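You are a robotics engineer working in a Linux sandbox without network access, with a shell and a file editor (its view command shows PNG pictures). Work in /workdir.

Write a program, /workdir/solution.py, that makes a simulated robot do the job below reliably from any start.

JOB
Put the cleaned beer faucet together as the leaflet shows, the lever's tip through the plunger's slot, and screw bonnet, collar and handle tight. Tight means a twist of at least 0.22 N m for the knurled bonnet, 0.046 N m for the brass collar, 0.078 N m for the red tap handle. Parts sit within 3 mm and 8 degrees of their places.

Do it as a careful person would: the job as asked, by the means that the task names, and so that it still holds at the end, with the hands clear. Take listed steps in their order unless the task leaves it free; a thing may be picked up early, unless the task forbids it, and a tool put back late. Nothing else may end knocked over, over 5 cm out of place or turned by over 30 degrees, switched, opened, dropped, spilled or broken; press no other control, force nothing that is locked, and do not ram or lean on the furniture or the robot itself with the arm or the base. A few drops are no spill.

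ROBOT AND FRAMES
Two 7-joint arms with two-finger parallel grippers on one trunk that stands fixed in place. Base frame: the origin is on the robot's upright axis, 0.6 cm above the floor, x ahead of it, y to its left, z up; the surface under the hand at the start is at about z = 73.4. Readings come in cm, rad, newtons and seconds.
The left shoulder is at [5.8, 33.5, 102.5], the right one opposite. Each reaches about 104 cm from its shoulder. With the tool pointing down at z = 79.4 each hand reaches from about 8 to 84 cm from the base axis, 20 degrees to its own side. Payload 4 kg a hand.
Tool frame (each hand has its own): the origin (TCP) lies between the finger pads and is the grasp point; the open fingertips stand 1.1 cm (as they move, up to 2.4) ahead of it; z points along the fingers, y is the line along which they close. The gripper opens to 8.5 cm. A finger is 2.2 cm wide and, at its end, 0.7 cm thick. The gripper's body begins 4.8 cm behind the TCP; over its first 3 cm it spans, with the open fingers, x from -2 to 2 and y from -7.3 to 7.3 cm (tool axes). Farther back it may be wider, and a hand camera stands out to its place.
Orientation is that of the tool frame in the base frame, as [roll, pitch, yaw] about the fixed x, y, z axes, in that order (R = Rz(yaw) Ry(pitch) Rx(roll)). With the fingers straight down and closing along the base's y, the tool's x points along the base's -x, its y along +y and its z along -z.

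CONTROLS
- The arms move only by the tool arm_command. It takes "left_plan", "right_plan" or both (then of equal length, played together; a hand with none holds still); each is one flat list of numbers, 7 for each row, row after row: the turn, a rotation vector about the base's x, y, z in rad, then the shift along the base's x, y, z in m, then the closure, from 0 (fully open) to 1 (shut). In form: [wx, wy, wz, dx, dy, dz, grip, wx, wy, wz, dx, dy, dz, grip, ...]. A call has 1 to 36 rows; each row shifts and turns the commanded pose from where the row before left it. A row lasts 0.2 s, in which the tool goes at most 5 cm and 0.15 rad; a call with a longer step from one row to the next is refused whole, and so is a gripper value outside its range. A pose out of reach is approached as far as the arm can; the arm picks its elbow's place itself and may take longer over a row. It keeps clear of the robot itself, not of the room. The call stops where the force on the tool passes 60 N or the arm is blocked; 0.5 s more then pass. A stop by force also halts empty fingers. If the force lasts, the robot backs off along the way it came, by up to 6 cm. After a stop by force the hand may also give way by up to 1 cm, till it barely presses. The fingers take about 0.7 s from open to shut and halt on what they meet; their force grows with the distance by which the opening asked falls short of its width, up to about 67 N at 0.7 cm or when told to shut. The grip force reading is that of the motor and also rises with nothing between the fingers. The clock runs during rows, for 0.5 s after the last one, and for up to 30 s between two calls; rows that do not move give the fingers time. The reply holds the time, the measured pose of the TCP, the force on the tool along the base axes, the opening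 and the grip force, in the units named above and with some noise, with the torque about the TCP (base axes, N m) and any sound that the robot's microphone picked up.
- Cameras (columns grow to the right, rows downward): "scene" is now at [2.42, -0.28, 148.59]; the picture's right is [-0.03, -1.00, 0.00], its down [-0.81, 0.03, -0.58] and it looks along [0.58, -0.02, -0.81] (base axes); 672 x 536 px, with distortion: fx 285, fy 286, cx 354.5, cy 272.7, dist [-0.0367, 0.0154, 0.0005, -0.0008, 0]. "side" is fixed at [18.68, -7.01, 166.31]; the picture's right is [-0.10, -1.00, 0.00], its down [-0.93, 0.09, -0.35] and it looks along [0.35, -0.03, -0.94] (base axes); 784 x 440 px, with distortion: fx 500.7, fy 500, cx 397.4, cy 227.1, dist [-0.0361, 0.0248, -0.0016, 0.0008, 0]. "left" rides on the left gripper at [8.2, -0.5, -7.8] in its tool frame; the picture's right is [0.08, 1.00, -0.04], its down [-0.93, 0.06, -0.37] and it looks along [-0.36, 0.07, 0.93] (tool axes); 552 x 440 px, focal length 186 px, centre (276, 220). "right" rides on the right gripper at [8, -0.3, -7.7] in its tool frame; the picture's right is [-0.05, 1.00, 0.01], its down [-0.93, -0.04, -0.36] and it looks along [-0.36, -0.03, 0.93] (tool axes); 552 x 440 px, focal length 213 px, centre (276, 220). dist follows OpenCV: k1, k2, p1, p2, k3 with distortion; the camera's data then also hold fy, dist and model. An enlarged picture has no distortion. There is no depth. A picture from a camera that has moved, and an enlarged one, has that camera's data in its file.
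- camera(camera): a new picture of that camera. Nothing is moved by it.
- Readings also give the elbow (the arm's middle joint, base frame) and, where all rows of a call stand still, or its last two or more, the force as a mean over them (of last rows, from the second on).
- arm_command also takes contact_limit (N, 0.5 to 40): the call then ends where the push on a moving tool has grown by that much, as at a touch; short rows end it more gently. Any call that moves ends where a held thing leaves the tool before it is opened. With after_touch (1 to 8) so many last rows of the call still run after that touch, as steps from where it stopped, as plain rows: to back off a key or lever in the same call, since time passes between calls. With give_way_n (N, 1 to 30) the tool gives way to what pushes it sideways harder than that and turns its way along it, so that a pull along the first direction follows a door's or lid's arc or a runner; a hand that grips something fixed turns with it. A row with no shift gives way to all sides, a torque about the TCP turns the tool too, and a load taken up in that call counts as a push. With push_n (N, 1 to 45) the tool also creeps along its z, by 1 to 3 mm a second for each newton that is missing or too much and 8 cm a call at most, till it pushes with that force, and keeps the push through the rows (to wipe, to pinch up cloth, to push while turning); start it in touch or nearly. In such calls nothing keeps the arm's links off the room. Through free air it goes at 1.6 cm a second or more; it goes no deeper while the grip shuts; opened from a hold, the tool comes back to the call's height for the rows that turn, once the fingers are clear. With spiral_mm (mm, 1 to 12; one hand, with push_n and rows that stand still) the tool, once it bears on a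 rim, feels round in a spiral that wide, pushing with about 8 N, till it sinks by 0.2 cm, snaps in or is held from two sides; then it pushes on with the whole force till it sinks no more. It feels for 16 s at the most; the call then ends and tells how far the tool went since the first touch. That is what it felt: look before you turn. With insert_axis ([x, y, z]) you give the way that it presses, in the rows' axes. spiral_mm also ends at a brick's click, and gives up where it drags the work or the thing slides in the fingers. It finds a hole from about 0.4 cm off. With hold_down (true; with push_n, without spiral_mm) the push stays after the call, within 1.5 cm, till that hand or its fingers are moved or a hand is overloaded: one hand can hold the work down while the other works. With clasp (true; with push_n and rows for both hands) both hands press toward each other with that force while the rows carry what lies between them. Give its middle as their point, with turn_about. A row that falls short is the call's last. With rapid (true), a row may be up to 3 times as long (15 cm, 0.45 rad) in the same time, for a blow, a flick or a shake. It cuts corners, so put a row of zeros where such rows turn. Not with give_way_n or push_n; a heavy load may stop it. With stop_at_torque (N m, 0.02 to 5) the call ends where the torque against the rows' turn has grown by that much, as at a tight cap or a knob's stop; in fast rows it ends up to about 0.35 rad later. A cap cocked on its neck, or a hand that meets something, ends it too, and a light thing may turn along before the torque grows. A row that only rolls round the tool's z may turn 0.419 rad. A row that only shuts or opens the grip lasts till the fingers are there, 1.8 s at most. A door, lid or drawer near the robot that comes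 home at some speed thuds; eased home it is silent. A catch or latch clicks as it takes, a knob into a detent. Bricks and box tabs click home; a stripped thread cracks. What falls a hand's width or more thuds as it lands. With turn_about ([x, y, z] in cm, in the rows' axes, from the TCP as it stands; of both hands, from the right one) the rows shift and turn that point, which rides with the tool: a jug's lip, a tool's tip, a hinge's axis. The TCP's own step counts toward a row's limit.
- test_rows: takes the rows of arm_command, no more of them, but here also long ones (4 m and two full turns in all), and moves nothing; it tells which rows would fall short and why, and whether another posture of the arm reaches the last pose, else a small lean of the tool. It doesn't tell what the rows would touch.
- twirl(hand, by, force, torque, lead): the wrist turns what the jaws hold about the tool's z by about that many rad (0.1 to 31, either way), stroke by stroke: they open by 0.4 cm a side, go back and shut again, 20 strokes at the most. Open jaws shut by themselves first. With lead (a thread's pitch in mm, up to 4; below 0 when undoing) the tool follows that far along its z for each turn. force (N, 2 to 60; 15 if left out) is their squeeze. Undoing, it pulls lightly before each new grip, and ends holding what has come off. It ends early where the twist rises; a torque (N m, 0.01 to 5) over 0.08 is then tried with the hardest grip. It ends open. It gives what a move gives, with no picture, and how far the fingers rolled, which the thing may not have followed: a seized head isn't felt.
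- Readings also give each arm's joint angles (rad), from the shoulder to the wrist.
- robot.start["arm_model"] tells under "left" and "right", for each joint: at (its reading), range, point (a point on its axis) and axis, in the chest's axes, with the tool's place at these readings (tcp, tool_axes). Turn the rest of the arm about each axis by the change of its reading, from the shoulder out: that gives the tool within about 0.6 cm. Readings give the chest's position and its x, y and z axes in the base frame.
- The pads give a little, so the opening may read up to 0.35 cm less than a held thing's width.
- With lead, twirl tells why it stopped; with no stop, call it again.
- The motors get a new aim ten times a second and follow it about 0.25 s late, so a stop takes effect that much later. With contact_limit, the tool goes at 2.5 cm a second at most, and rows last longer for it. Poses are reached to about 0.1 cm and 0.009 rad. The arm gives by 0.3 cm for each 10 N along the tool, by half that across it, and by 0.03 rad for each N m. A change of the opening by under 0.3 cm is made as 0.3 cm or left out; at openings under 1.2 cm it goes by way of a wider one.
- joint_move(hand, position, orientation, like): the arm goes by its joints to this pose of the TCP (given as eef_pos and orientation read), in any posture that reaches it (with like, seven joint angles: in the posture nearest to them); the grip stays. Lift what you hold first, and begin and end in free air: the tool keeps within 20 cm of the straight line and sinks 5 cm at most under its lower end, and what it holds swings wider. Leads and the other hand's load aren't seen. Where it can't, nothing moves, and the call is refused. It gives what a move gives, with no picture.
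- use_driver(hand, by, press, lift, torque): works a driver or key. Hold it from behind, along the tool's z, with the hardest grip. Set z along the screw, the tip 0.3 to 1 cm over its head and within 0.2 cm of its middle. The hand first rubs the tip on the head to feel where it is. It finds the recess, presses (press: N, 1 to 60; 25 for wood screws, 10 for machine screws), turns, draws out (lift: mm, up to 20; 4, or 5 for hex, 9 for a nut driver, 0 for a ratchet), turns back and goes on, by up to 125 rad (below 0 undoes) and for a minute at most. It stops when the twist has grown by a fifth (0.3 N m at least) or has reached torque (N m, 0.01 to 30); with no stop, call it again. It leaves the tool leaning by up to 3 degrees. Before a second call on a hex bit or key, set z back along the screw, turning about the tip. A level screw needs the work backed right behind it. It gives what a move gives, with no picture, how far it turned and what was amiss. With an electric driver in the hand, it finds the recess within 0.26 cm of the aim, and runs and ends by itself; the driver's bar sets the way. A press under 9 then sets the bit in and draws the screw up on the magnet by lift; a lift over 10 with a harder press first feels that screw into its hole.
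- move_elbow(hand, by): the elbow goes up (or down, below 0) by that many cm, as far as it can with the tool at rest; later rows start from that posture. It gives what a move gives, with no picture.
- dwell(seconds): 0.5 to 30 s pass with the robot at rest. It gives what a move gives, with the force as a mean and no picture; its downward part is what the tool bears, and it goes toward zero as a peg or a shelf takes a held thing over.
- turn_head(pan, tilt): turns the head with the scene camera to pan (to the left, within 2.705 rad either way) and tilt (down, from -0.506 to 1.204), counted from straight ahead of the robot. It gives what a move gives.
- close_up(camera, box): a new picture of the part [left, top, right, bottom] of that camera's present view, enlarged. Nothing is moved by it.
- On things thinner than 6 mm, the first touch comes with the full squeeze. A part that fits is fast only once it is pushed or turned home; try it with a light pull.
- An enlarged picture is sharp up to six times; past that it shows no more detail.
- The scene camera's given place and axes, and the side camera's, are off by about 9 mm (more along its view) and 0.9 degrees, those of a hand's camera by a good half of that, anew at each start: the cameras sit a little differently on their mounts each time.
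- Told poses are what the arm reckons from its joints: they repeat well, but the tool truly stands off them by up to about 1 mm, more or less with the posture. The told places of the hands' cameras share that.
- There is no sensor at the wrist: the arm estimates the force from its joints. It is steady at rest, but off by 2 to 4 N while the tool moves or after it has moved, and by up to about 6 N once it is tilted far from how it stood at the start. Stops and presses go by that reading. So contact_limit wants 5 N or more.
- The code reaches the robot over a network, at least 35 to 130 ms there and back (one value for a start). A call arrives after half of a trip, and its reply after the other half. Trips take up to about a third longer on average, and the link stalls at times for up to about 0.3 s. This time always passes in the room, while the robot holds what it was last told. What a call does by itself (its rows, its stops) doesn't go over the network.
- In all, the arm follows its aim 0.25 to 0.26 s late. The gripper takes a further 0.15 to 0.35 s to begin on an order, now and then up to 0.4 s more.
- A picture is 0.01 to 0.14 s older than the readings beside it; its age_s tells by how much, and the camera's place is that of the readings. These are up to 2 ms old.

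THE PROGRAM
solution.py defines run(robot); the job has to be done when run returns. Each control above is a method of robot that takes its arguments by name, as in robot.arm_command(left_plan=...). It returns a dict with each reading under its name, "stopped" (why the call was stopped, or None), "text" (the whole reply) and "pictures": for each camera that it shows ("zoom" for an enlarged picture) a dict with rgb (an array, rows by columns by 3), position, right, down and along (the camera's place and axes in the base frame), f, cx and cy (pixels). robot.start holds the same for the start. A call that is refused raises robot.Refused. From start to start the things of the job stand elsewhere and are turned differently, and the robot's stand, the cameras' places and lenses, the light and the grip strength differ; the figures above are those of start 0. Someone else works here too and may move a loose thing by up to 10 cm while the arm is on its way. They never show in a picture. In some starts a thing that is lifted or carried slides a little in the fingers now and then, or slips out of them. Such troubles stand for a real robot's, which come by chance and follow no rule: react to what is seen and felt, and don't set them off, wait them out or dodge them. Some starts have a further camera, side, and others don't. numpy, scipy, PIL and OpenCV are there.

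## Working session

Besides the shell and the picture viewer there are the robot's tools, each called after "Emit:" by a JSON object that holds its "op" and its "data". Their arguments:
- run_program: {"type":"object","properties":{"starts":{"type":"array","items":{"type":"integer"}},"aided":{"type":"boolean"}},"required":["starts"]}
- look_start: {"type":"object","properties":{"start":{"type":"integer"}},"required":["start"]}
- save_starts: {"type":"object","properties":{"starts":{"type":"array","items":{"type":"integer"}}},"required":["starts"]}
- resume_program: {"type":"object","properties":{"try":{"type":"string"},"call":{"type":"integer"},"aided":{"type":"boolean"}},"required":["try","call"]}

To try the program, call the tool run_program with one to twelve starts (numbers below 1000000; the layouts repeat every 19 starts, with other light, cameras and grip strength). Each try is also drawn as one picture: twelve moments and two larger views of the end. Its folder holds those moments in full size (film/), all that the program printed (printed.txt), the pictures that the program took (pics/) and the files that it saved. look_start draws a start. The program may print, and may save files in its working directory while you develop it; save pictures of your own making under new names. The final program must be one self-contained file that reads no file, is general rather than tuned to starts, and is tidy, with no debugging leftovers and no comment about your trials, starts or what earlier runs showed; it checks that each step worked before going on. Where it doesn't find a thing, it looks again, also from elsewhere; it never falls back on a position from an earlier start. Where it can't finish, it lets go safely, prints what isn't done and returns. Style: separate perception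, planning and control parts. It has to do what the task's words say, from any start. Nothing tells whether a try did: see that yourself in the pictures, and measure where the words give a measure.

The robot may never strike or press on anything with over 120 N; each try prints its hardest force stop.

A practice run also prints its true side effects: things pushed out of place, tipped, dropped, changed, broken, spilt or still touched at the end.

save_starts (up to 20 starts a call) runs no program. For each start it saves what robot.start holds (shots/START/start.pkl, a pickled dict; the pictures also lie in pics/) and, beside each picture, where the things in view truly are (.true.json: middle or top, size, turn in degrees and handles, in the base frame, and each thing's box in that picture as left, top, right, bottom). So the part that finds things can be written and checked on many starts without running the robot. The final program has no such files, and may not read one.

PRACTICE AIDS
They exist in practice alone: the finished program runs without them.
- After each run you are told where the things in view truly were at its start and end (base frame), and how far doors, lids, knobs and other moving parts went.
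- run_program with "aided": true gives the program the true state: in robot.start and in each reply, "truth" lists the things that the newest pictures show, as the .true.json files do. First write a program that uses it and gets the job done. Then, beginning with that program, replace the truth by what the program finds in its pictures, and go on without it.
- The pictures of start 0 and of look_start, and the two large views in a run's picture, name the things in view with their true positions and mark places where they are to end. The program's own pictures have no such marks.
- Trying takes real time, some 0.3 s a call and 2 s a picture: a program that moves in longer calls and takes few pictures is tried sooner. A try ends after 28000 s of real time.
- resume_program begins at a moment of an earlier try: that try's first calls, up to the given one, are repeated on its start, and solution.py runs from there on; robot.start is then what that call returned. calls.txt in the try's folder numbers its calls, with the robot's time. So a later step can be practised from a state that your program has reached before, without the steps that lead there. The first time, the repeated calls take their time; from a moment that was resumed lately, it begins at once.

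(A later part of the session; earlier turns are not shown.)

View /workdir/tmp/a.png

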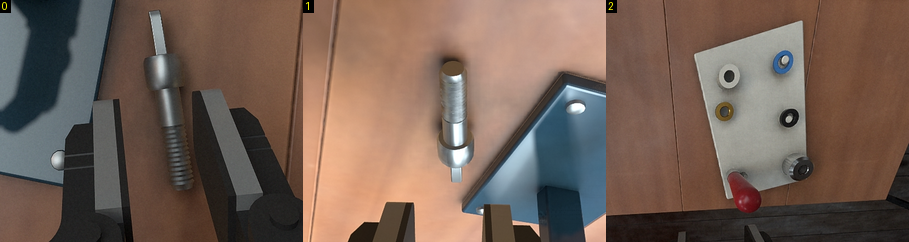

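```bash
cd /workdir && ls && wc -l src/*.py && cat src/m_job.py
```

```text
__pycache__
dev
layouts.txt
log.txt
pics
runs
shots
solution.py
src
src_old
start0
tmp
   69 src/a_head.py
  215 src/b_solids.py
  159 src/c_kit.py
  129 src/d_view.py
   96 src/e_fit.py
   86 src/f_search.py
  320 src/g_bench.py
  343 src/h_plan.py
  222 src/k_arm.py
  400 src/m_job.py
 2039 total
# ======================================================================================
# Control: the job
# ======================================================================================

class Assembly:
    TABLE = 73.4  # about where the table is, until the faucet is measured
    TRIES = 10    # for each part

    def __init__(self, robot):
        self.head = Head(robot)
        self.arms = [Arm(robot, side) for side in ("left", "right")]
        self.arm = None    # the arm at work
        self.held = None   # the part in its fingers, in the tool's frame
        self.gap = None    # how wide they stood before they closed
        self.bench = self.pan = self.first_views = None
        self.grasps, self.finds = [], []  # what has been tried for the present part
        self.pushed_home = None           # the part that was last felt to reach its seat

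    def fit(self, part):
        """Put a part on and screw it down; after a setback, look anew and try again."""
        self.grasps, self.finds = [], []
        for attempt in range(self.TRIES):
            try:
                if attempt or part not in self.bench.parts:
                    self.recover(part)
                if part not in self.bench.fitted:
                    self.pick(part)
                    self.insert(part)
                if part.torque:
                    self.tighten(part)
                return
            except Setback as why:
                print(f"Setback with the {part.name}: {why}.")
        raise Setback(f"the {part.name} didn't go on in {self.TRIES} tries")

    # ---- getting about

    def park(self, *arms):
        for arm in arms or self.arms:
            if not arm.parked:
                if self.bench:
                    arm.go(overhead(arm, arm.pose, self.bench.ceiling()), rest=0)
                arm.park()

    def travel(self, arm, hand, gap):
        """Take an empty hand, opened so wide, over everything to above the pose."""
        self.park(*(other for other in self.arms if other is not arm))
        self.arm, ceiling = arm, self.bench.ceiling()
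        self.gap = arm.opening = gap
        arm.go(overhead(arm, arm.pose, ceiling), overhead(arm, hand, ceiling))

    def carry(self, hand):
        """Take the held part to above the pose, gently and low, so that it can't fall far."""
        arm = self.arm
        way = low_way(arm.way_to(pose(level(hand.position) + Z * arm.position[2], hand.axes)),
                      hand.position[2], self.held, arm, self.bench)
        arm.go(*way, step=1.6)

    # ---- looking round

    def table_views(self):
        return [self.head.look(turn(Z * self.pan) @ [59, y, self.TABLE], 23) for y in (30, 0, -30)]

    def survey(self):
        """Find the faucet, set the three cameras right, and find the parts."""
        self.park()
        for self.pan in (0.0, -0.35, 0.35):
            tag("survey")  # DEV
            self.head.turn(self.pan)
            self.first_views = self.table_views()
            rough = spot(FAUCET, self.first_views, self.TABLE + FAUCET_HEIGHT, growth=0.045)
            close_view = self.head.look(rough.middle, 10)
            rough = fit(rough, [close_view], (0.3, 0.3, 0), 0.02 * Z, 0.02)
            show("rough", rough)  # DEV
            if rough.support > Bench.FOUND:
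                self.bench = Bench(rough)
                faucet = self.look_closer(rough)
                show("faucet", faucet)  # DEV
                if faucet.support > Bench.FOUND:
                    register(close_view, rough, faucet)
                    self.bench = Bench(faucet)
                    self.take_stock(self.first_views)
                    return
        raise Setback("the faucet isn't to be seen")

    def look_closer(self, faucet):
        far, near = sorted(self.arms, key=lambda arm: -length(faucet.position - arm.shoulder))
        self.calibrate(far, faucet)
        self.park()
        self.calibrate(near, faucet)
        near.opening, views = near.OPEN, []
        tag("faucet")  # DEV
        for offset in ((-7, 0, 10), (0, -6 * near.sign, 10), (3, 3 * near.sign, 10)):
            near.go(within_reach(near, pose(faucet.position + offset, pointing_down(1.6 * near.sign))))
            views.append(near.look(faucet.position - 3 * Z, 7.5))
        self.park()
        return measure_faucet(faucet, views)

    def calibrate(self, arm, faucet):
        """Let a hand's camera look at its own fingers, with the table as a background."""
        tag("fingers")  # DEV
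        for ahead, aside, yaw in ((-10, 12, 1.2), (-4, 6, 2.0), (-12, 0, 1.6)):
            arm.go(within_reach(arm, pose(faucet.position + [ahead, aside * arm.sign, 13],
                                          pointing_down(yaw * arm.sign))))
            arm.mount, views = Mount(), []
            for opening, sides in ((arm.OPEN, (-1, 1)), (2.0, (0,))):
                arm.jaws(opening)
                for side in sides:
                    pad = arm.pose.at([0.3, side * (opening / 2 + 0.3), fingertip_reach(opening) - 2])
                    views.append((arm.width, arm.look(pad, 2.5)))
            if calibrate(arm.mount, views) > Bench.SURE:
                note("mount", arm.side, arm.mount.error)  # DEV
                return
        raise Setback(f"the {arm.side} camera doesn't make out its fingers")

    def take_stock(self, views):
        """Find the stands, and on them the parts that are not on the faucet."""
        bench = self.bench
        tag("stock")  # DEV
        bench.find_stands(views, self.head.look(bench.faucet.position + 22 * X, 38))
        bench.parts = {part: body for part, body in bench.parts.items() if part in bench.fitted}
        for name, reach in (("board", 11), ("rest", 4)):
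            if name in bench.stands:
                view = self.head.look(bench.stands[name].position + 2 * Z, 11)
                if name == "board":
                    bench.follow_board(view)
                bench.find_parts(name, view, reach)

    # ---- after a setback

    def recover(self, part):
        """Get the hand free, and know again where the part is."""
        tag("recover " + part.name)  # DEV
        if self.free_hand(part):
            return
        last, faucet = self.bench.parts.get(part), self.bench.faucet
        if last and length(level(last.middle - faucet.position)) < 8:
            for _ in self.hover(faucet.position + [(0, 0, 0), (-6, 0, 0)]):
                if self.inspect(part) is not None:
                    return
        self.search_for(part)

    def free_hand(self, part):
        """Let go of whatever is in the fingers; tells whether the part was set down on the table."""
        if self.held and self.arm.holds and not self.bench.engages(part, self.held.riding(self.arm)):
            self.put_down(part)
            return True
        if self.arm and not self.arm.parked:
            self.let_go(part)
        return False

    def put_down(self, part):
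        arm, bench = self.arm, self.bench
        place = plan_placing(arm, part, self.held, bench, ON_TABLE)
        if not place:
            place = self.held.riding(pose(free_spot(bench, part), pointing_down(1.6 * arm.sign)))
            place = place.moved(Z * (bench.table - place.skin[:, 2].min()))
        hand = carrier(self.held, place)
        self.carry(hand.moved(1.5 * Z))
        arm.go(hand.moved(1.5 * Z), contact_limit=15)
        arm.play([hand.moved(-0.5 * Z)], step=0.2, contact_limit=7)
        self.let_go(part)
        bench.parts[part] = place

    def hover(self, points):
        """Bring a hand over each of the points in turn, where there is room."""
        for point in points:
            look = plan_look(self.arms, point, self.bench)
            if look:
                self.travel(*look, 4.0)
                yield self.arm

    def search_for(self, part):
        """Look for a part all over the table. A find that led to nothing before counts less."""
        bench, best = self.bench, None
        self.park()
        views = self.table_views()
        self.take_stock(views)
        for found in filter(None, self.sightings(part, views)):
            found.support *= 0.7 ** sum(length(found.middle - other.middle) < 0.7 for other in self.finds)
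            best = best_of([best, found])
            if best.support > bench.CERTAIN:
                break
        if not best:
            raise Setback(f"the {part.name} isn't to be seen")
        show(part.name, best); true(part.name)  # DEV
        bench.parts[part] = best
        self.finds.append(best)

    def sightings(self, part, views):
        """Finds of a part: on its stand, where the table has changed, behind things, anywhere."""
        bench = self.bench
        yield bench.parts.pop(part, None)
        tag("search " + part.name)  # DEV
        for place in changes(self.first_views, views, bench.table + 0.5)[:10]:
            yield bench.find(part, self.head.look(place, 8), place, 6)
        foot = bench.faucet.at(-Z * FAUCET_HEIGHT)
        for place in (foot, *(stand.position for stand in bench.stands.values() if stand.solids is not LEAFLET)):
            for arm in self.hover(place + [(6, 7, 0), (6, -7, 0)]):
                yield bench.find(part, arm.look(place, 12), place, 12)
        self.park()
        for place in foot + grid(18, (18, 36, 0)):
            yield bench.find(part, self.head.look(place, 11), place, 10)

    # ---- taking a part

    def approach(self, part):
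        """Go over the part and look at it, until it is where it was expected; gives the grasp."""
        bench, failed = self.bench, list(self.grasps)
        for _ in range(4):
            planned = bench.parts[part]
            arm, grasp = plan_pick(self.arms, part, bench, failed)
            self.grasps.append(grasp.hand)
            self.travel(arm, backed_off(grasp.hand), grasp.width + SPARE)
            bench.follow_parts(part, arm.look(planned.middle, 8))
            if much_the_same(bench.parts[part], planned):
                hand = following(grasp, planned, bench.parts[part])
                arm.go(within_reach(arm, backed_off(hand)), contact_limit=12)
                bench.pinpoint(part, arm.look(bench.parts[part].middle, 1.5 + planned.extent))
                hand = following(grasp, planned, bench.parts[part])
                if much_the_same(bench.parts[part], planned) and reaches(arm, hand):
                    return replace(grasp, hand=hand)
        raise Setback("it doesn't keep still")

    def pick(self, part):
        """Take the part and draw it clear of what it rests on."""
        tag("pick " + part.name)  # DEV
        grasp = self.approach(part)
        self.finds, self.pushed_home = [], None
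        arm, bench, body = self.arm, self.bench, self.bench.parts[part]
        hand = grasp.hand.moved(-0.3 * grasp.low * grasp.hand.axis)
        arm.go(backed_off(hand, LIFT - 1), hand, step=0.5, contact_limit=10)
        arm.settle(np.zeros(3), hand.position)
        if grasp.low:
            arm.touch_down()
        held = body.seen_from(arm)
        arm.jaws(max(grasp.width - part.squeeze, 0), on_ground=grasp.low)
        true(part.name)  # DEV
        if not -0.2 < arm.width - grasp.width < 0.25:
            raise Setback(f"the jaws closed to {arm.width:.1f} cm, not to {grasp.width:.1f}")
        self.held = held.moved(-Y * held.at(Z * grasp.hold)[1])
        del bench.parts[part]
        if bench.engages(part, body):
            self.draw_out(part)
        else:
            arm.go(within_reach(arm, arm.aim.moved(Z * (1.2 if grasp.low else 2.4))), step=0.5, contact_limit=20)

    def draw_out(self, part):
        arm, clear = self.arm, self.bench.goal(part, part.mouth + 1)
        way = -clear.axis * self.held.riding(arm).seen_from(clear).position[2]
        arm.go(arm.pose.moved(way), step=0.5, contact_limit=20)

    # ---- putting it on

    def line_up(self, part):
        """Bring the held part before its seat and look at both; gives the seat and the entry point."""
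        arm, bench = self.arm, self.bench
        for _ in range(3):
            seat = plan_placing(arm, part, self.held, bench, ON_FAUCET)
            if not seat:
                raise Setback("it can't be put on as it is held")
            spin = seat.seen_from(bench.goal(part, 0)).axes
            waiting = bench.goal(part, part.mouth + part.stand_off, spin)
            hand, middle = carrier(self.held, waiting), bench.goal(part, part.mouth / 2).position
            self.carry(min((hand.moved(side * 4 * level(hand.axes[:, 1]) + Z) for side in (-1, 1)),
                           key=lambda hand: length(wrist(arm, hand))))
            views = [arm.look(middle, 4.2)]
            arm.go(within_reach(arm, hand))
            views.append(arm.look(middle, 4.2))
            if not arm.holds:
                raise Setback("it has left the fingers")
            self.held = in_hand(part, self.held, arm.look_at(self.held.riding(arm)))
            true(part.name); show(part.name, self.held.riding(arm))  # DEV
            for view in views:
                view.load = self.held.riding(view.hand)
            bench.follow_faucet(views)
            if angle_of(self.held.riding(arm), waiting) < (0.15 if part is PLUNGER else 0.1):
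                entry = bench.stem_top(views) if part.mouth == STEM_TOP else bench.goal(part, part.mouth).position
                return bench.goal(part, release_point(part, self.held), spin), entry
        raise Setback("it keeps sliding in the fingers")

    def insert(self, part):
        """Slide the held part home, let go of it, and see that it sits there."""
        arm = self.arm
        tag("insert " + part.name)  # DEV
        for last_try in (False, True):
            seat, entry = self.line_up(part)
            home = carrier(self.held, seat)
            before = home.moved(entry - seat.position + 0.4 * seat.axis)
            arm.go(before, contact_limit=12)
            arm.settle(self.held.position, before.at(self.held.position))
            overshoot = 0.2 * (release_point(part, self.held) == part.seat)
            home = home.moved(arm.aim.position - before.position - overshoot * seat.axis)
            self.push(arm.aim.moved(-0.8 * seat.axis), home)
            if not self.reached(part, seat):
                arm.feel_in(-seat.axis)
            if part is LEVER and not self.reached(part, seat):
                self.find_slot(seat)
            if self.reached(part, seat):
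                break
            if last_try:
                raise Setback("it doesn't go home")
            self.draw_out(part)
        self.pushed_home = part
        self.let_go(part)
        self.inspect(part)
        if part not in self.bench.fitted:
            raise Setback("it isn't seen to sit right")

    def push(self, *stations):
        self.arm.play(stations, step=0.3, rest=2, contact_limit=8)
        if not self.arm.holds:
            raise Setback("it has left the fingers")

    def reached(self, part, seat):
        note("at", self.held.riding(self.arm).seen_from(seat).position)  # DEV
        return self.held.riding(self.arm).seen_from(seat).position[2] < part.leeway

    def find_slot(self, seat):
        """Turn the lever in the neck, step by step, until its blade goes through the plunger's slot."""
        arm, lever = self.arm, self.held.riding(self.arm)
        if not self.bench.engages(LEVER, lever):
            return
        if not held_lengthwise(self.held):
            raise Setback("it has to be taken anew from above")
        surroundings = Surroundings(self.bench, but=LEVER)
        steps = 0
        for end in (2, -9, 13):
            while steps != end:
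                hand = carrier(self.held, lever.moved(spin=0.25 * (steps + np.sign(end)) * seat.axis))
                if strain(arm, hand) + surroundings.crowding(hand, arm.width) == np.inf:
                    break
                steps += np.sign(end)
                arm.play([arm.aim.moved(0.3 * Z), hand.moved(0.3 * Z)])
                self.push(hand.moved(Z * (seat.position[2] - lever.position[2] - 0.2)))
                if self.reached(LEVER, seat):
                    return

    def let_go(self, part):
        """Open the jaws and draw the hand back."""
        arm, bench = self.arm, self.bench
        if self.held:
            bench.parts[part], self.held = self.held.riding(arm), None
        arm.jaws(self.gap)
        back = bench.goal(part, 0).axis * (part is PLUNGER and length(arm.position - bench.faucet.position) < 7)
        arm.go(within_reach(arm, backed_off(arm.pose).moved(back)), step=1.5)

    def inspect(self, part):
        """Look how far along its way in a part sits."""
        view = self.arm.look(self.bench.goal(part, 3).position, 4.5)
        true(part.name)  # DEV
        return self.bench.review(part, view, part is self.pushed_home)

    # ---- screwing it down

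    def tighten(self, part):
        """Screw a part down until it is seen to be home and stands the torque twice running."""
        bench = self.bench
        tag("tighten " + part.name)  # DEV
        arm, spin = plan_twirl(self.arms, part, bench)
        self.travel(arm, twirling_pose(part, bench, part.seat, spin), part.width * bench.scale + SPARE)
        firm = met = False
        for _ in range(7):
            along = self.inspect(part)
            if part not in bench.fitted:
                raise Setback("it isn't seen on its thread")
            if firm and along < part.tight + 0.2:
                self.let_go(part)
                return
            hand = twirling_pose(part, bench, max(along, part.tight), spin)
            arm.go(hand, step=0.5, contact_limit=10)
            arm.settle(np.zeros(3), hand.position)
            if firm:  # it has bound half way
                arm.twirl(-9, 2 * part.torque)
                arm.jaws(self.gap)
            met_before = met and not firm
            rolled, met = arm.twirl(31, part.torque)
            firm = met and (met_before or rolled < 0.3)
        raise Setback("it doesn't screw down")


def run(robot):
    job, done = Assembly(robot), []
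    JOB[0] = job  # DEV
    part = PARTS[0]
    try:
        job.survey()
        for part in PARTS:
            job.fit(part)
            done.append(part)
        print("The faucet is together; bonnet, collar and handle are tight.")
    except Setback as why:
        print(f"Stopped: {why}. Not done: {', '.join(left.name for left in PARTS if left not in done)}.")
    finally:
        try:
            if part not in done:
                job.free_hand(part)
            job.park()
        except Setback as why:
            print(f"The hands couldn't be taken away: {why}.")
```

```bash
cd /workdir && cat src/a_head.py src/b_solids.py src/c_kit.py src/d_view.py
```

```text
"""Assemble the beer faucet: plunger, lever, two washers, bonnet, collar, handle.

Lengths are in cm and angles in rad, in the robot's base frame unless said otherwise.
"""
import copy
import re
from dataclasses import dataclass, replace
from functools import cached_property, lru_cache

import cv2
import numpy as np
from scipy import ndimage
from scipy.spatial import ConvexHull, KDTree
from scipy.spatial.transform import Rotation

X, Y, Z = np.eye(3)
DOWN = np.diag([-1.0, 1.0, -1.0])


class Setback(Exception):
    """A step did not work out; it may be tried again."""


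def unit(v):
    v = np.asarray(v, float)
    return v / np.maximum(np.linalg.norm(v, axis=-1, keepdims=True), 1e-12)


def turn(vector):
    return Rotation.from_rotvec(vector).as_matrix()


def turn_vector(matrix):
    return Rotation.from_matrix(matrix).as_rotvec()


def turn_between(a, b):
    """The least turn that takes direction a into direction b."""
    return turn(unit(np.cross(a, b)) * angle_between(a, b))


def angle_between(a, b):
    return float(np.arctan2(np.linalg.norm(np.cross(a, b)), np.dot(a, b)))


def heading(v):
    return float(np.arctan2(v[1], v[0]))


def wrapped(angle, period=2 * np.pi):
    return (angle + period / 2) % period - period / 2


def level(v):
    return np.asarray(v, float) * [1, 1, 0]


def length(v):
    return float(np.linalg.norm(v))


def pointing_down(yaw):
    return turn(Z * yaw) @ DOWN


def yaws(count):
    return [turn(Z * yaw) for yaw in np.arange(count) * 2 * np.pi / count]


# ======================================================================================
# Shapes
# ======================================================================================

CREASE = np.cos(np.radians(19))


class Turned:
    """A solid of revolution about z; the profile (r, z) runs anticlockwise round its section."""

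    CELL = 0.01

    def __init__(self, profile, origin=(0, 0, 0), axes=np.eye(3), drawn=True):
        self.profile = np.array(profile, float)
        self.origin, self.axes, self.drawn = np.array(origin, float), np.array(axes), drawn
        self.sides = np.roll(self.profile, -1, axis=0) - self.profile
        self.normals = unit(self.sides[:, ::-1] * [1, -1])
        self.bottom, top = self.profile[:, 1].min(), self.profile[:, 1].max()
        self.middle = Z * (self.bottom + top) / 2
        self.radius = np.hypot(self.profile[:, 0].max(), (top - self.bottom) / 2)
        cells = np.round((self.profile - [0, self.bottom]) / self.CELL).astype(np.int32) + [0, 2]
        section = np.zeros(cells.max(axis=0)[::-1] + 3, np.uint8)
        cv2.fillPoly(section, [cells.astype(np.int32)], 1)
        self.section = cv2.erode(section, np.ones((3, 3), np.uint8), iterations=2) > 0

    @cached_property
    def skin(self):
        """Points all over the surface."""
        rings = [corner + share * side for corner, side in zip(self.profile, self.sides)
                 for share in np.linspace(0, 1, int(length(side) / 0.3) + 2, False)]
        return np.array([(r * np.cos(angle), r * np.sin(angle), z) for r, z in rings
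                         for angle in np.linspace(0, 2 * np.pi, int(20 * r) + 1, False)])

    def contains(self, points):
        column = np.hypot(points[..., 0], points[..., 1]) / self.CELL + 0.5
        row = (points[..., 2] - self.bottom) / self.CELL + 2.5
        rows, columns = self.section.shape
        return self.section[np.clip(row, 0, rows - 1).astype(int),
                            np.minimum(column, columns - 1).astype(int)]

    def edges(self, eye, spacing):
        """Points and tangents of the creases and contours that face the eye."""
        points, tangents = [np.zeros((0, 3))], [np.zeros((0, 3))]
        away, bearing = max(np.hypot(eye[0], eye[1]), 1e-6), heading(eye)
        for i, (r, z) in enumerate(self.profile):
            before, after, side = self.normals[i - 1], self.normals[i], self.sides[i]
            if r > 0:
                around = np.linspace(0, 2 * np.pi, int(2 * np.pi * r / spacing) + 6, False)
                sight = np.c_[away * np.cos(around - bearing) - r, np.full_like(around, eye[2] - z)]
                first, second = sight @ before > 0, sight @ after > 0
                around = around[first | second if before @ after < CREASE else first ^ second]
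                cos, sin = np.cos(around), np.sin(around)
                points.append(np.c_[r * cos, r * sin, np.full_like(cos, z)])
                tangents.append(np.c_[-sin, cos, np.zeros_like(cos)])
            if abs(after[0]) > 0.05 and 2 * r + side[0] > 0:
                cosine = (r + after[1] * (z - eye[2]) / after[0]) / away
                count = int(length(side) / spacing + 0.5)
                if abs(cosine) < 1 and count:
                    share = (np.arange(count)[:, None] + 0.5) / count
                    for angle in bearing + np.arccos(cosine) * np.array([-1, 1]):
                        out = np.array([np.cos(angle), np.sin(angle), 0])
                        run = out * side[0] + Z * side[1]
                        points.append(out * r + Z * z + share * run)
                        tangents.append(np.tile(unit(run), (count, 1)))
        return np.vstack(points), np.vstack(tangents)


class Hull:
    """The convex solid spanned by some corners."""

    def __init__(self, corners, drawn=True):
        self.corners, self.drawn = np.array(corners, float), drawn
        self.origin, self.axes = np.zeros(3), np.eye(3)
        self.middle = (self.corners.min(axis=0) + self.corners.max(axis=0)) / 2
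        self.radius = np.linalg.norm(self.corners - self.middle, axis=1).max()
        hull = ConvexHull(self.corners)
        self.planes = np.unique(hull.equations.round(5), axis=0)
        self.faces, self.ridges = self.corners[hull.simplices], {}
        for face, (corners, others) in enumerate(zip(hull.simplices, hull.neighbors)):
            for k, other in enumerate(others):
                first, second = hull.equations[face, :3], hull.equations[other, :3]
                if first @ second < 0.9999:
                    self.ridges[tuple(sorted(np.delete(corners, k)))] = first, second

    @cached_property
    def skin(self):
        """Points all over the surface."""
        count = int(np.clip(4 * self.radius, 3, 16))
        shares = np.array([(i, j, count - i - j) for i in range(count + 1) for j in range(count + 1 - i)])
        return np.unique((shares / count @ self.faces).reshape(-1, 3).round(4), axis=0)

    def gaps(self, points):
        """How far, at least, each point lies outside."""
        return (points @ self.planes[:, :3].T + self.planes[:, 3]).max(axis=-1)

    def contains(self, points):
        return self.gaps(points) < -0.012

    def edges(self, eye, spacing):
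        """Points and tangents of the creases and contours that face the eye."""
        points, tangents = [np.zeros((0, 3))], [np.zeros((0, 3))]
        for ends in sorted(self.ridges):
            (start, end), (first, second) = self.corners[list(ends)], self.ridges[ends]
            facing = int(first @ (eye - start) > 0) + int(second @ (eye - start) > 0)
            if facing == 1 or (facing == 2 and first @ second < CREASE):
                count = max(1, int(length(end - start) / spacing))
                points.append(start + (np.arange(count)[:, None] + 0.5) / count * (end - start))
                tangents.append(np.tile(unit(end - start), (count, 1)))
        return np.vstack(points), np.vstack(tangents)


def block(xs, ys, zs, drawn=True):
    return Hull([(x, y, z) for x in xs for y in ys for z in zs], drawn)


class Body:
    """A thing made of solids, with its place, its axes and its size relative to the drawing."""

    def __init__(self, solids, position, axes=np.eye(3), scale=1.0):
        self.solids, self.scale = solids, scale
        self.position, self.axes = np.array(position, float), np.array(axes, float)
        self.support = 0.0

    @property
    def axis(self):
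        return self.axes[:, 2]

    @property
    def extent(self):
        return max(solid.radius for solid in self.solids)

    @property
    def middle(self):
        return self.at(self.solids[0].middle)

    @property
    def skins(self):
        return [self.at(solid.origin + solid.skin @ solid.axes.T) for solid in self.solids]

    @property
    def skin(self):
        return np.vstack(self.skins)

    def at(self, local):
        return self.position + self.scale * np.asarray(local, float) @ self.axes.T

    def local(self, points):
        return (points - self.position) @ self.axes / self.scale

    def moved(self, shift=(0, 0, 0), spin=(0, 0, 0), growth=0.0):
        return Body(self.solids, self.position + shift, turn(spin) @ self.axes,
                    self.scale * (1 + growth))

    def swung(self, spin, pivot):
        return self.moved((turn(spin) - np.eye(3)) @ (self.position - pivot), spin)

    def seen_from(self, frame):
        """The same body, told in the frame of another."""
        return Body(self.solids, (self.position - frame.position) @ frame.axes,
                    frame.axes.T @ self.axes, self.scale)

    def riding(self, frame):
        """A body that was told in the frame of another, told in the base frame."""
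        return Body(self.solids, frame.position + frame.axes @ self.position,
                    frame.axes @ self.axes, self.scale)

    def contains(self, points):
        points = self.local(points)
        return np.any([solid.contains((points - solid.origin) @ solid.axes) for solid in self.solids], axis=0)

    def hides(self, points, eye):
        """Which of the points the body hides from the eye."""
        hidden = np.zeros(len(points), bool)
        points, eye = self.local(points), self.local(eye)
        for solid in self.solids:
            starts = (points - solid.origin) @ solid.axes
            rays = unit(eye - points) @ solid.axes
            nearest = ((solid.middle - starts) * rays).sum(axis=1)
            chord = solid.radius ** 2 - ((solid.middle - starts) ** 2).sum(axis=1) + nearest ** 2
            chord = np.sqrt(np.maximum(chord, 0))
            near, far = np.maximum(nearest - chord, 0.02), nearest + chord
            open_ = np.flatnonzero((far > near) & ~hidden)
            steps = near[open_, None] + (far - near)[open_, None] * np.linspace(0, 1, 36) ** 1.6
            probes = starts[open_, None] + steps[..., None] * rays[open_, None]
            hidden[open_] = solid.contains(probes).any(axis=1)
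        return hidden

    def outline(self, eye, spacing, screens=()):
        """The edges seen from the eye, as points and tangents in the body's own frame."""
        points, tangents = [], []
        for solid in self.solids:
            if solid.drawn:
                p, t = solid.edges((self.local(eye) - solid.origin) @ solid.axes, spacing)
                points.append(solid.origin + p @ solid.axes.T)
                tangents.append(t @ solid.axes.T)
        points, tangents = np.vstack(points), np.vstack(tangents)
        for body in (self, *screens):
            seen = ~body.hides(self.at(points), eye)
            points, tangents = points[seen], tangents[seen]
        return points, tangents


def pose(position, axes):
    return Body([], position, axes)


def angle_of(body, other):
    """By how much one body is turned against another."""
    return length(turn_vector(body.axes @ other.axes.T))


def much_the_same(body, other):
    return abs(body.skin - other.skin).max() < 0.7 and angle_of(body, other) < 0.2


# The kit as drawn; each kit is some percent larger or smaller, which is measured.
# A part has its origin at the foot, the end that goes on first, and z along its axis.
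# The faucet has its origin where bore and neck cross, and x along the bore to the rear.

ALONG_X, UPSIDE_DOWN = turn(Y * np.pi / 2), turn(Y * np.pi)
FAUCET_HEIGHT, PLATE_TOP, NECK_TOP, REAR_FACE = 7.79, -7.15, 2.21, 3.09
BALL_MIDDLE, STEM_TOP = 1.84, 5.87
BOARD_TOP, SOCKET_FLOOR, PEG_SHOULDER = 0.8, 1.0, 1.8
SOCKET, HANDLE_PEG = (5.43, 2.78, BOARD_TOP), (-5.43, 2.78, BOARD_TOP)
WASHER_PEGS = (5.43, -2.78, BOARD_TOP), (0, -2.78, BOARD_TOP)
NOSE_ON_REST = (-2.19, 0, 2.46)
SHANK_RADIUS, SLOT_WIDTH, SLOT_START, SLOT_END = 0.592, 0.58, 1.13, 2.05


def ring(inner, outer, height):
    return [Turned([(inner, 0), (outer, 0), (outer, height), (inner, height)])]


def stud(radius, height, origin):
    return Turned([(0, 0), (radius, 0), (radius, height), (0, height)], origin)


def looks_black(red, green, blue):
    return (np.maximum(red, blue) < 1.45 * np.minimum(red, blue)) & (green < 0.8)


def looks_blue(red, green, blue):
    return blue > 1.3 * red


def looks_red(red, green, blue):
    return red > 1.7 * green


def looks_brass(red, green, blue):
    return (green > 1.2 * blue) & (red < 1.7 * green)


def looks_steel(red, green, blue):
    return np.maximum(red, blue) < 1.8 * np.minimum(red, blue)


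@dataclass(frozen=True, eq=False)
class Part:
    name: str
    solids: list
    looks: callable         # tells which colours can be this part's
    width: float            # between the pads
    hold: float             # from the foot to the point that the pads close on
    depth: float            # how far the fingertips reach past that point
    seat: float             # where, on its way into the faucet, the foot comes to rest
    mouth: float = STEM_TOP  # where the foot first meets the faucet
    leeway: float = 0.25    # how far short of its seat it may stay
    tight: float = None     # where the foot is once screwed down
    torque: float = 0.0     # N m, well above what counts as tight
    keyed: bool = False     # fits only two ways round its axis
    squeeze: float = 0.5    # how far the jaws are told to close past its width
    stand_off: float = 2.2  # how far before the faucet it waits while the hand looks
    stand: str = "board"    # where it is left to dry
    holders: tuple = ()     # the places for its foot on that stand

    @property
    def height(self):
        return self.solids[0].profile[:, 1].max()

    @property
    def axes(self):
        """How it is turned against the faucet, and against its holder."""
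        return ALONG_X if self is PLUNGER else np.eye(3)


PLUNGER = Part("valve plunger", [
    Turned([(0, 0), (0.415, 0), (0.592, 0.16), (0.592, 2.792), (0.393, 2.839), (0.393, 3.693),
            (0.592, 3.775), (0.592, 4.395), (0.407, 4.6), (0.842, 4.6), (0.941, 4.707),
            (0.941, 5.319), (0.69, 5.319), (0.69, 6.07), (0.51, 6.3), (0, 6.3)])],
    looks_brass, width=1.88, hold=5.9, depth=1.0, seat=-1.62, mouth=REAR_FACE, keyed=True,
    squeeze=0.8, stand_off=1.0, stand="rest", holders=(NOSE_ON_REST,))
LEVER = Part("ball lever", [
    Turned([(0, 1.73), (0.626, 1.73), (0.684, 1.86), (0.704, 1.94), (0.704, 2.75), (0.684, 2.83),
            (0.626, 2.94), (0.442, 2.94), (0.442, 4.2), (0.412, 4.21), (0.439, 4.35), (0.439, 6.12),
            (0.41, 6.26), (0.349, 6.38), (0, 6.38)]),
    block((-0.37, 0.37), (-0.2, 0.2), (0, 1.8), drawn=False)],
    looks_steel, width=0.88, hold=5.2, depth=1.4, seat=-0.51, mouth=NECK_TOP, keyed=True,
    holders=((*SOCKET[:2], SOCKET_FLOOR),))
ON_PEGS = tuple((x, y, PEG_SHOULDER) for x, y, _ in WASHER_PEGS)
BLACK_WASHER = Part("black ball washer", ring(0.58, 0.941, 0.5), looks_black,
                    width=1.88, hold=0.25, depth=0.7, seat=2.39, leeway=0.4, holders=ON_PEGS)
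BLUE_WASHER = Part("blue friction washer", ring(0.58, 0.941, 0.3), looks_blue,
                   width=1.88, hold=0.15, depth=0.65, seat=2.89, leeway=0.4, holders=ON_PEGS)
BONNET = Part("knurled bonnet", [
    Turned([(1.15, 0), (1.487, 0), (1.487, 1.91), (1.196, 2.245), (0.605, 2.245), (0.555, 2.175),
            (0.555, 1.9), (1.15, 1.9)])],
    looks_steel, width=2.96, hold=1.25, depth=0.9, seat=1.7, leeway=0.35, tight=1.35, torque=0.45)
COLLAR = Part("brass collar", [
    Turned([(0.552, 0), (0.944, 0), (0.944, 1), (0.552, 1), (0.485, 0.92), (0.485, 0.08)])],
    looks_brass, width=1.88, hold=0.6, depth=0.42, seat=4.48, leeway=0.35, tight=3.87, torque=0.18)
HANDLE = Part("red tap handle", [
    Turned([(0, 0), (0.882, 0), (0.882, 1.218), (0.823, 1.218), (1.237, 6.9), (1.217, 7.3),
            (1.12, 7.57), (0.96, 7.785), (0.74, 7.94), (0.45, 8.03), (0, 8.05)])],
    looks_red, width=2.46, hold=6.9, depth=1.9, seat=5.42, leeway=0.28, tight=4.87, torque=0.21)
PARTS = PLUNGER, LEVER, BLACK_WASHER, BLUE_WASHER, BONNET, COLLAR, HANDLE
WASHERS = BLACK_WASHER, BLUE_WASHER

FAUCET = [
    block((-5.42, 5.42), (-3.41, 3.41), (-FAUCET_HEIGHT, PLATE_TOP)),
    block((1.01, 1.97), (-0.91, 0.91), (PLATE_TOP, -1)),
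    *(stud(0.31, 0.22, (x, y, PLATE_TOP)) for x in (-4.55, 4.55) for y in (-2.565, 2.565)),
    Turned([(0, -2.965), (0.7, -2.965), (1.103, -2.47), (1.103, 1.113), (1.342, 1.113),
            (1.342, 1.911), (1.103, 1.911), (1.103, 1.99), (1.303, 2.1), (1.303, REAR_FACE),
            (0.8, REAR_FACE), (0.66, 2.94), (0.66, -2), (0, -2)], axes=ALONG_X),
    Turned([(0.735, 0.9), (1.05, 0.9), (1.05, 2.15), (1.02, NECK_TOP), (0.827, NECK_TOP),
            (0.735, 2.11)]),
    Turned([(0, 0), (0.6, 0), (0.82, 3.4), (0, 3.4)], (-3.55, 0, -3.9), turn(0.36 * Y), drawn=False)]
STEM = [Turned(LEVER.solids[0].profile, Z * (LEVER.seat - BALL_MIDDLE))]
BOARD = [block((-8.39, 8.39), (-5.44, 5.44), (0, BOARD_TOP)),
         Turned([(0.7, 0), (0.985, 0), (0.985, 2.0), (0.7, 2.0)], SOCKET),
         stud(0.37, 1.0, HANDLE_PEG),
         *(Turned([(0, 0), (0.65, 0), (0.65, 1), (0.37, 1), (0.37, 1.7), (0, 1.7)], peg)
           for peg in WASHER_PEGS)]
LOADED_BOARD = BOARD + [stud(0.941, 0.4, (x, y, PEG_SHOULDER)) for x, y, _ in WASHER_PEGS]
REST = [block((-3.18, 3.18), (-2.17, 2.17), (0, 0.62)),
        *(block((x - 0.25, x + 0.25), (-1.08, 1.08), (0.62, 2.33)) for x in (-1.59, 1.83))]
LOADED_REST = REST + [Turned(PLUNGER.solids[0].profile, NOSE_ON_REST, ALONG_X)]
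LEAFLET = [Hull([(x, y + back, z) for x in (-21.3, 21.3) for y, z in ((0, 0), (13.6, 26.8))
                 for back in (0, 0.3)])]


def fingertip_reach(opening):
    """How far the fingertips stand ahead of the TCP; the fingers swing on links."""
    return 2.4 - 5.715 + np.sqrt(5.715 ** 2 - ((opening - 1.182) / 2) ** 2)


@lru_cache(maxsize=64)
def pads(opening):
    """The two finger pads, in the tool's frame."""
    corner = np.linspace(0, np.pi / 2, 7)
    rim = [(1.1, -3.742), *zip(0.604 + 0.496 * np.cos(corner), 0.496 * (np.sin(corner) - 1))]
    return [Hull([(sx * x, sy * (opening / 2 + y), fingertip_reach(opening) + z)
                  for x, z in rim for sx in (-1, 1) for y in (-0.005, 0.653)]) for sy in (-1, 1)]


@lru_cache(maxsize=64)
def gripper(opening):
    """The hand as coarse solids in the tool's frame; the first four are the fingers."""
    inner, tip = opening / 2, fingertip_reach(opening)
    sections = ((1.1, [(inner, tip), (inner + 0.66, tip), (inner, tip - 3.8), (inner + 0.66, tip - 3.8)]),
                (0.8, [(inner + 0.5, tip - 0.55), (inner + 1.0, tip - 0.55), (inner + 1.4, tip - 1.3),
                       (inner + 0.5, tip - 4), (inner + 1.45, tip - 4)]),
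                (1.4, [(inner + 0.2, tip - 3.8), (inner + 1.5, tip - 3.3), (inner + 3.1, tip - 4.6),
                       (6.2 + 0.13 * opening, -6.2), (6.2 + 0.13 * opening, -9), (1, -9)]),
                (2.0, [(inner + 0.2, tip - 3.9), (inner + 1.4, tip - 3.9), (0.7, -8), (2.2, -8)]))
    links = [Hull([(x, side * y, z) for y, z in section for x in (-half, half)])
             for half, section in sections for side in (-1, 1)]
    return links + [block((-3.1, 3.1), (-4.3, 4.3), (-14, -6.3)), block((-4.6, 4.6), (-4.6, 4.6), (-36, -14))]


HAND_CAMERA = block((3, 9.6), (-1.8, 1.8), (-11, -6.8))


# ======================================================================================
# Perception: pictures and outline fitting
# ======================================================================================

class Mount:
    """How a camera truly sits against its told pose: a shift and a turn in its own axes."""

    SPREAD = np.array([0.5, 0.5, 0.7, 0.01, 0.01, 0.01])

    def __init__(self, error=(0.0,) * 6):
        self.error = np.array(error)


class View:
    """One picture together with its camera."""

    def __init__(self, picture, mount):
        self.rgb, self.mount = np.asarray(picture["rgb"], np.uint8), mount
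        self.f, self.centre = picture["f"], np.array([picture["cx"], picture["cy"]]) - 0.5
        self.size = np.array(self.rgb.shape[1::-1])
        self.told_position = np.array(picture["position"], float)
        axes = np.column_stack([picture[name] for name in ("right", "down", "along")])
        self.told_axes = Rotation.from_matrix(axes).as_matrix()
        self.tone = cv2.GaussianBlur(np.sqrt(self.rgb.astype(np.float32) + 10), (0, 0), 0.8)
        steps = np.linalg.norm(self.tone[::3, 2::3] - self.tone[::3, :-2:3], axis=2) / 2
        self.grain = max(float(np.median(steps)), 0.02)
        self.hand, self.load, self.edge_maps = None, None, {}

    @property
    def screens(self):
        return [body for body in (self.hand, self.load) if body]

    def from_tool(self):
        """The same picture with everything told in the frame of the tool that carries the camera."""
        view = copy.copy(self)
        view.told_position = self.hand.local(self.told_position)
        view.told_axes = self.hand.axes.T @ self.told_axes
        view.hand = Body(self.hand.solids, np.zeros(3))
        return view

    def mounted(self, error):
        view = copy.copy(self)
        view.mount = Mount(error)
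        return view

    def pose(self, error=None):
        error = self.mount.error if error is None else error
        return self.told_position + self.told_axes @ error[:3], self.told_axes @ turn(error[3:])

    @property
    def eye(self):
        return self.pose()[0]

    def project(self, points, error=None):
        eye, axes = self.pose(error)
        seen = (points - eye) @ axes
        return self.centre + self.f * seen[..., :2] / np.maximum(seen[..., 2:], 1e-3)

    def ray(self, pixels):
        offsets = (np.asarray(pixels, float) - self.centre) / self.f
        return unit(np.insert(offsets, 2, 1.0, axis=-1) @ self.pose()[1].T)

    def on_level(self, pixels, height):
        rays, eye = self.ray(pixels), self.eye
        return eye + rays * (height - eye[2]) / rays[..., 2:]

    def shows(self, pixels, margin=3):
        return ((pixels > margin) & (pixels < self.size - 1 - margin)).all(axis=-1)

    def pixel_size(self, point):
        eye, axes = self.pose()
        return max((point - eye) @ axes[:, 2], 1.0) / self.f

    def sample(self, image, pixels):
        return cv2.remap(image, pixels.astype(np.float32), None, cv2.INTER_LINEAR,
                         borderMode=cv2.BORDER_REPLICATE)

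    def colours(self, body, screens):
        """The colours seen on a body, against the brightness of what lies round it."""
        points = body.skins[0]
        for screen in (body, *screens, *self.screens):
            points = points[~screen.hides(points, self.eye)]
        pixels = self.project(points)
        pixels = pixels[self.shows(pixels)]
        if len(pixels) < 4:
            return np.zeros((0, 3))
        around = self.sample(self.tone, (3 * pixels - 2 * pixels.mean(axis=0))[None])[0] ** 2
        return self.sample(self.tone, pixels[None])[0] ** 2 / np.percentile(around[:, 1], 70)


class Trace:
    """A body's outline laid over a view, with the picture's edge strength across each point."""

    def __init__(self, body, view, reach, screens=(), gap=5.0):
        self.spacing = gap * view.pixel_size(body.position)
        local, tangents = body.outline(view.eye, self.spacing, [*screens, *view.screens])
        pixels = view.project(body.at(local))
        along = view.project(body.at(local + 0.01 * tangents)) - pixels
        shortening = np.linalg.norm(along, axis=1) * view.pixel_size(body.position) / 0.01
        keep = view.shows(pixels) & (shortening > 0.2)
        self.local, self.pixels, along = local[keep], pixels[keep], unit(along[keep])
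        self.normals = along[:, ::-1] * [1, -1]
        self.offsets = np.arange(-reach, reach + 1.0)
        self.strength = np.zeros((len(self.local), len(self.offsets)))
        if len(self.local):
            across = np.arange(-reach - 1, reach + 2.0)[:, None] * self.normals[:, None]
            lines = [view.sample(view.tone, (self.pixels + k * along)[:, None] + across)
                     for k in (-2, -1, 0, 1, 2)]
            mean = np.mean(lines, axis=0)
            slope = np.linalg.norm(mean[:, 2:] - mean[:, :-2], axis=2) / 2
            stray = np.linalg.norm(lines[4] + lines[3] - lines[1] - lines[0], axis=2)[:, 1:-1] / 6
            self.strength = np.maximum(slope - stray, 0) / view.grain

    def travel(self, body, view):
        """How many pixels each point goes across its edge, were the body and view as given."""
        return ((view.project(body.at(self.local)) - self.pixels) * self.normals).sum(axis=1)

    def nearest_edges(self, spread):
        """For each point, the offset in pixels of the likeliest edge, and a weight for it."""
        s = self.strength
        peaks = (s[:, 1:-1] >= s[:, :-2]) & (s[:, 1:-1] > s[:, 2:]) & (s[:, 1:-1] > 1.5)
        trust = peaks * s[:, 1:-1] ** 2 / (s[:, 1:-1] ** 2 + 16)
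        rank = trust * s[:, 1:-1] ** 0.25 * np.exp(-0.5 * (self.offsets[1:-1] / spread) ** 2)
        rows, best = np.arange(len(s)), rank.argmax(axis=1)
        left, middle, right = (s[rows, best + k] for k in range(3))
        fraction = 0.5 * (right - left) / np.maximum(2 * middle - left - right, 1e-6)
        return self.offsets[best + 1] + np.clip(fraction, -0.5, 0.5), trust[rows, best]
```

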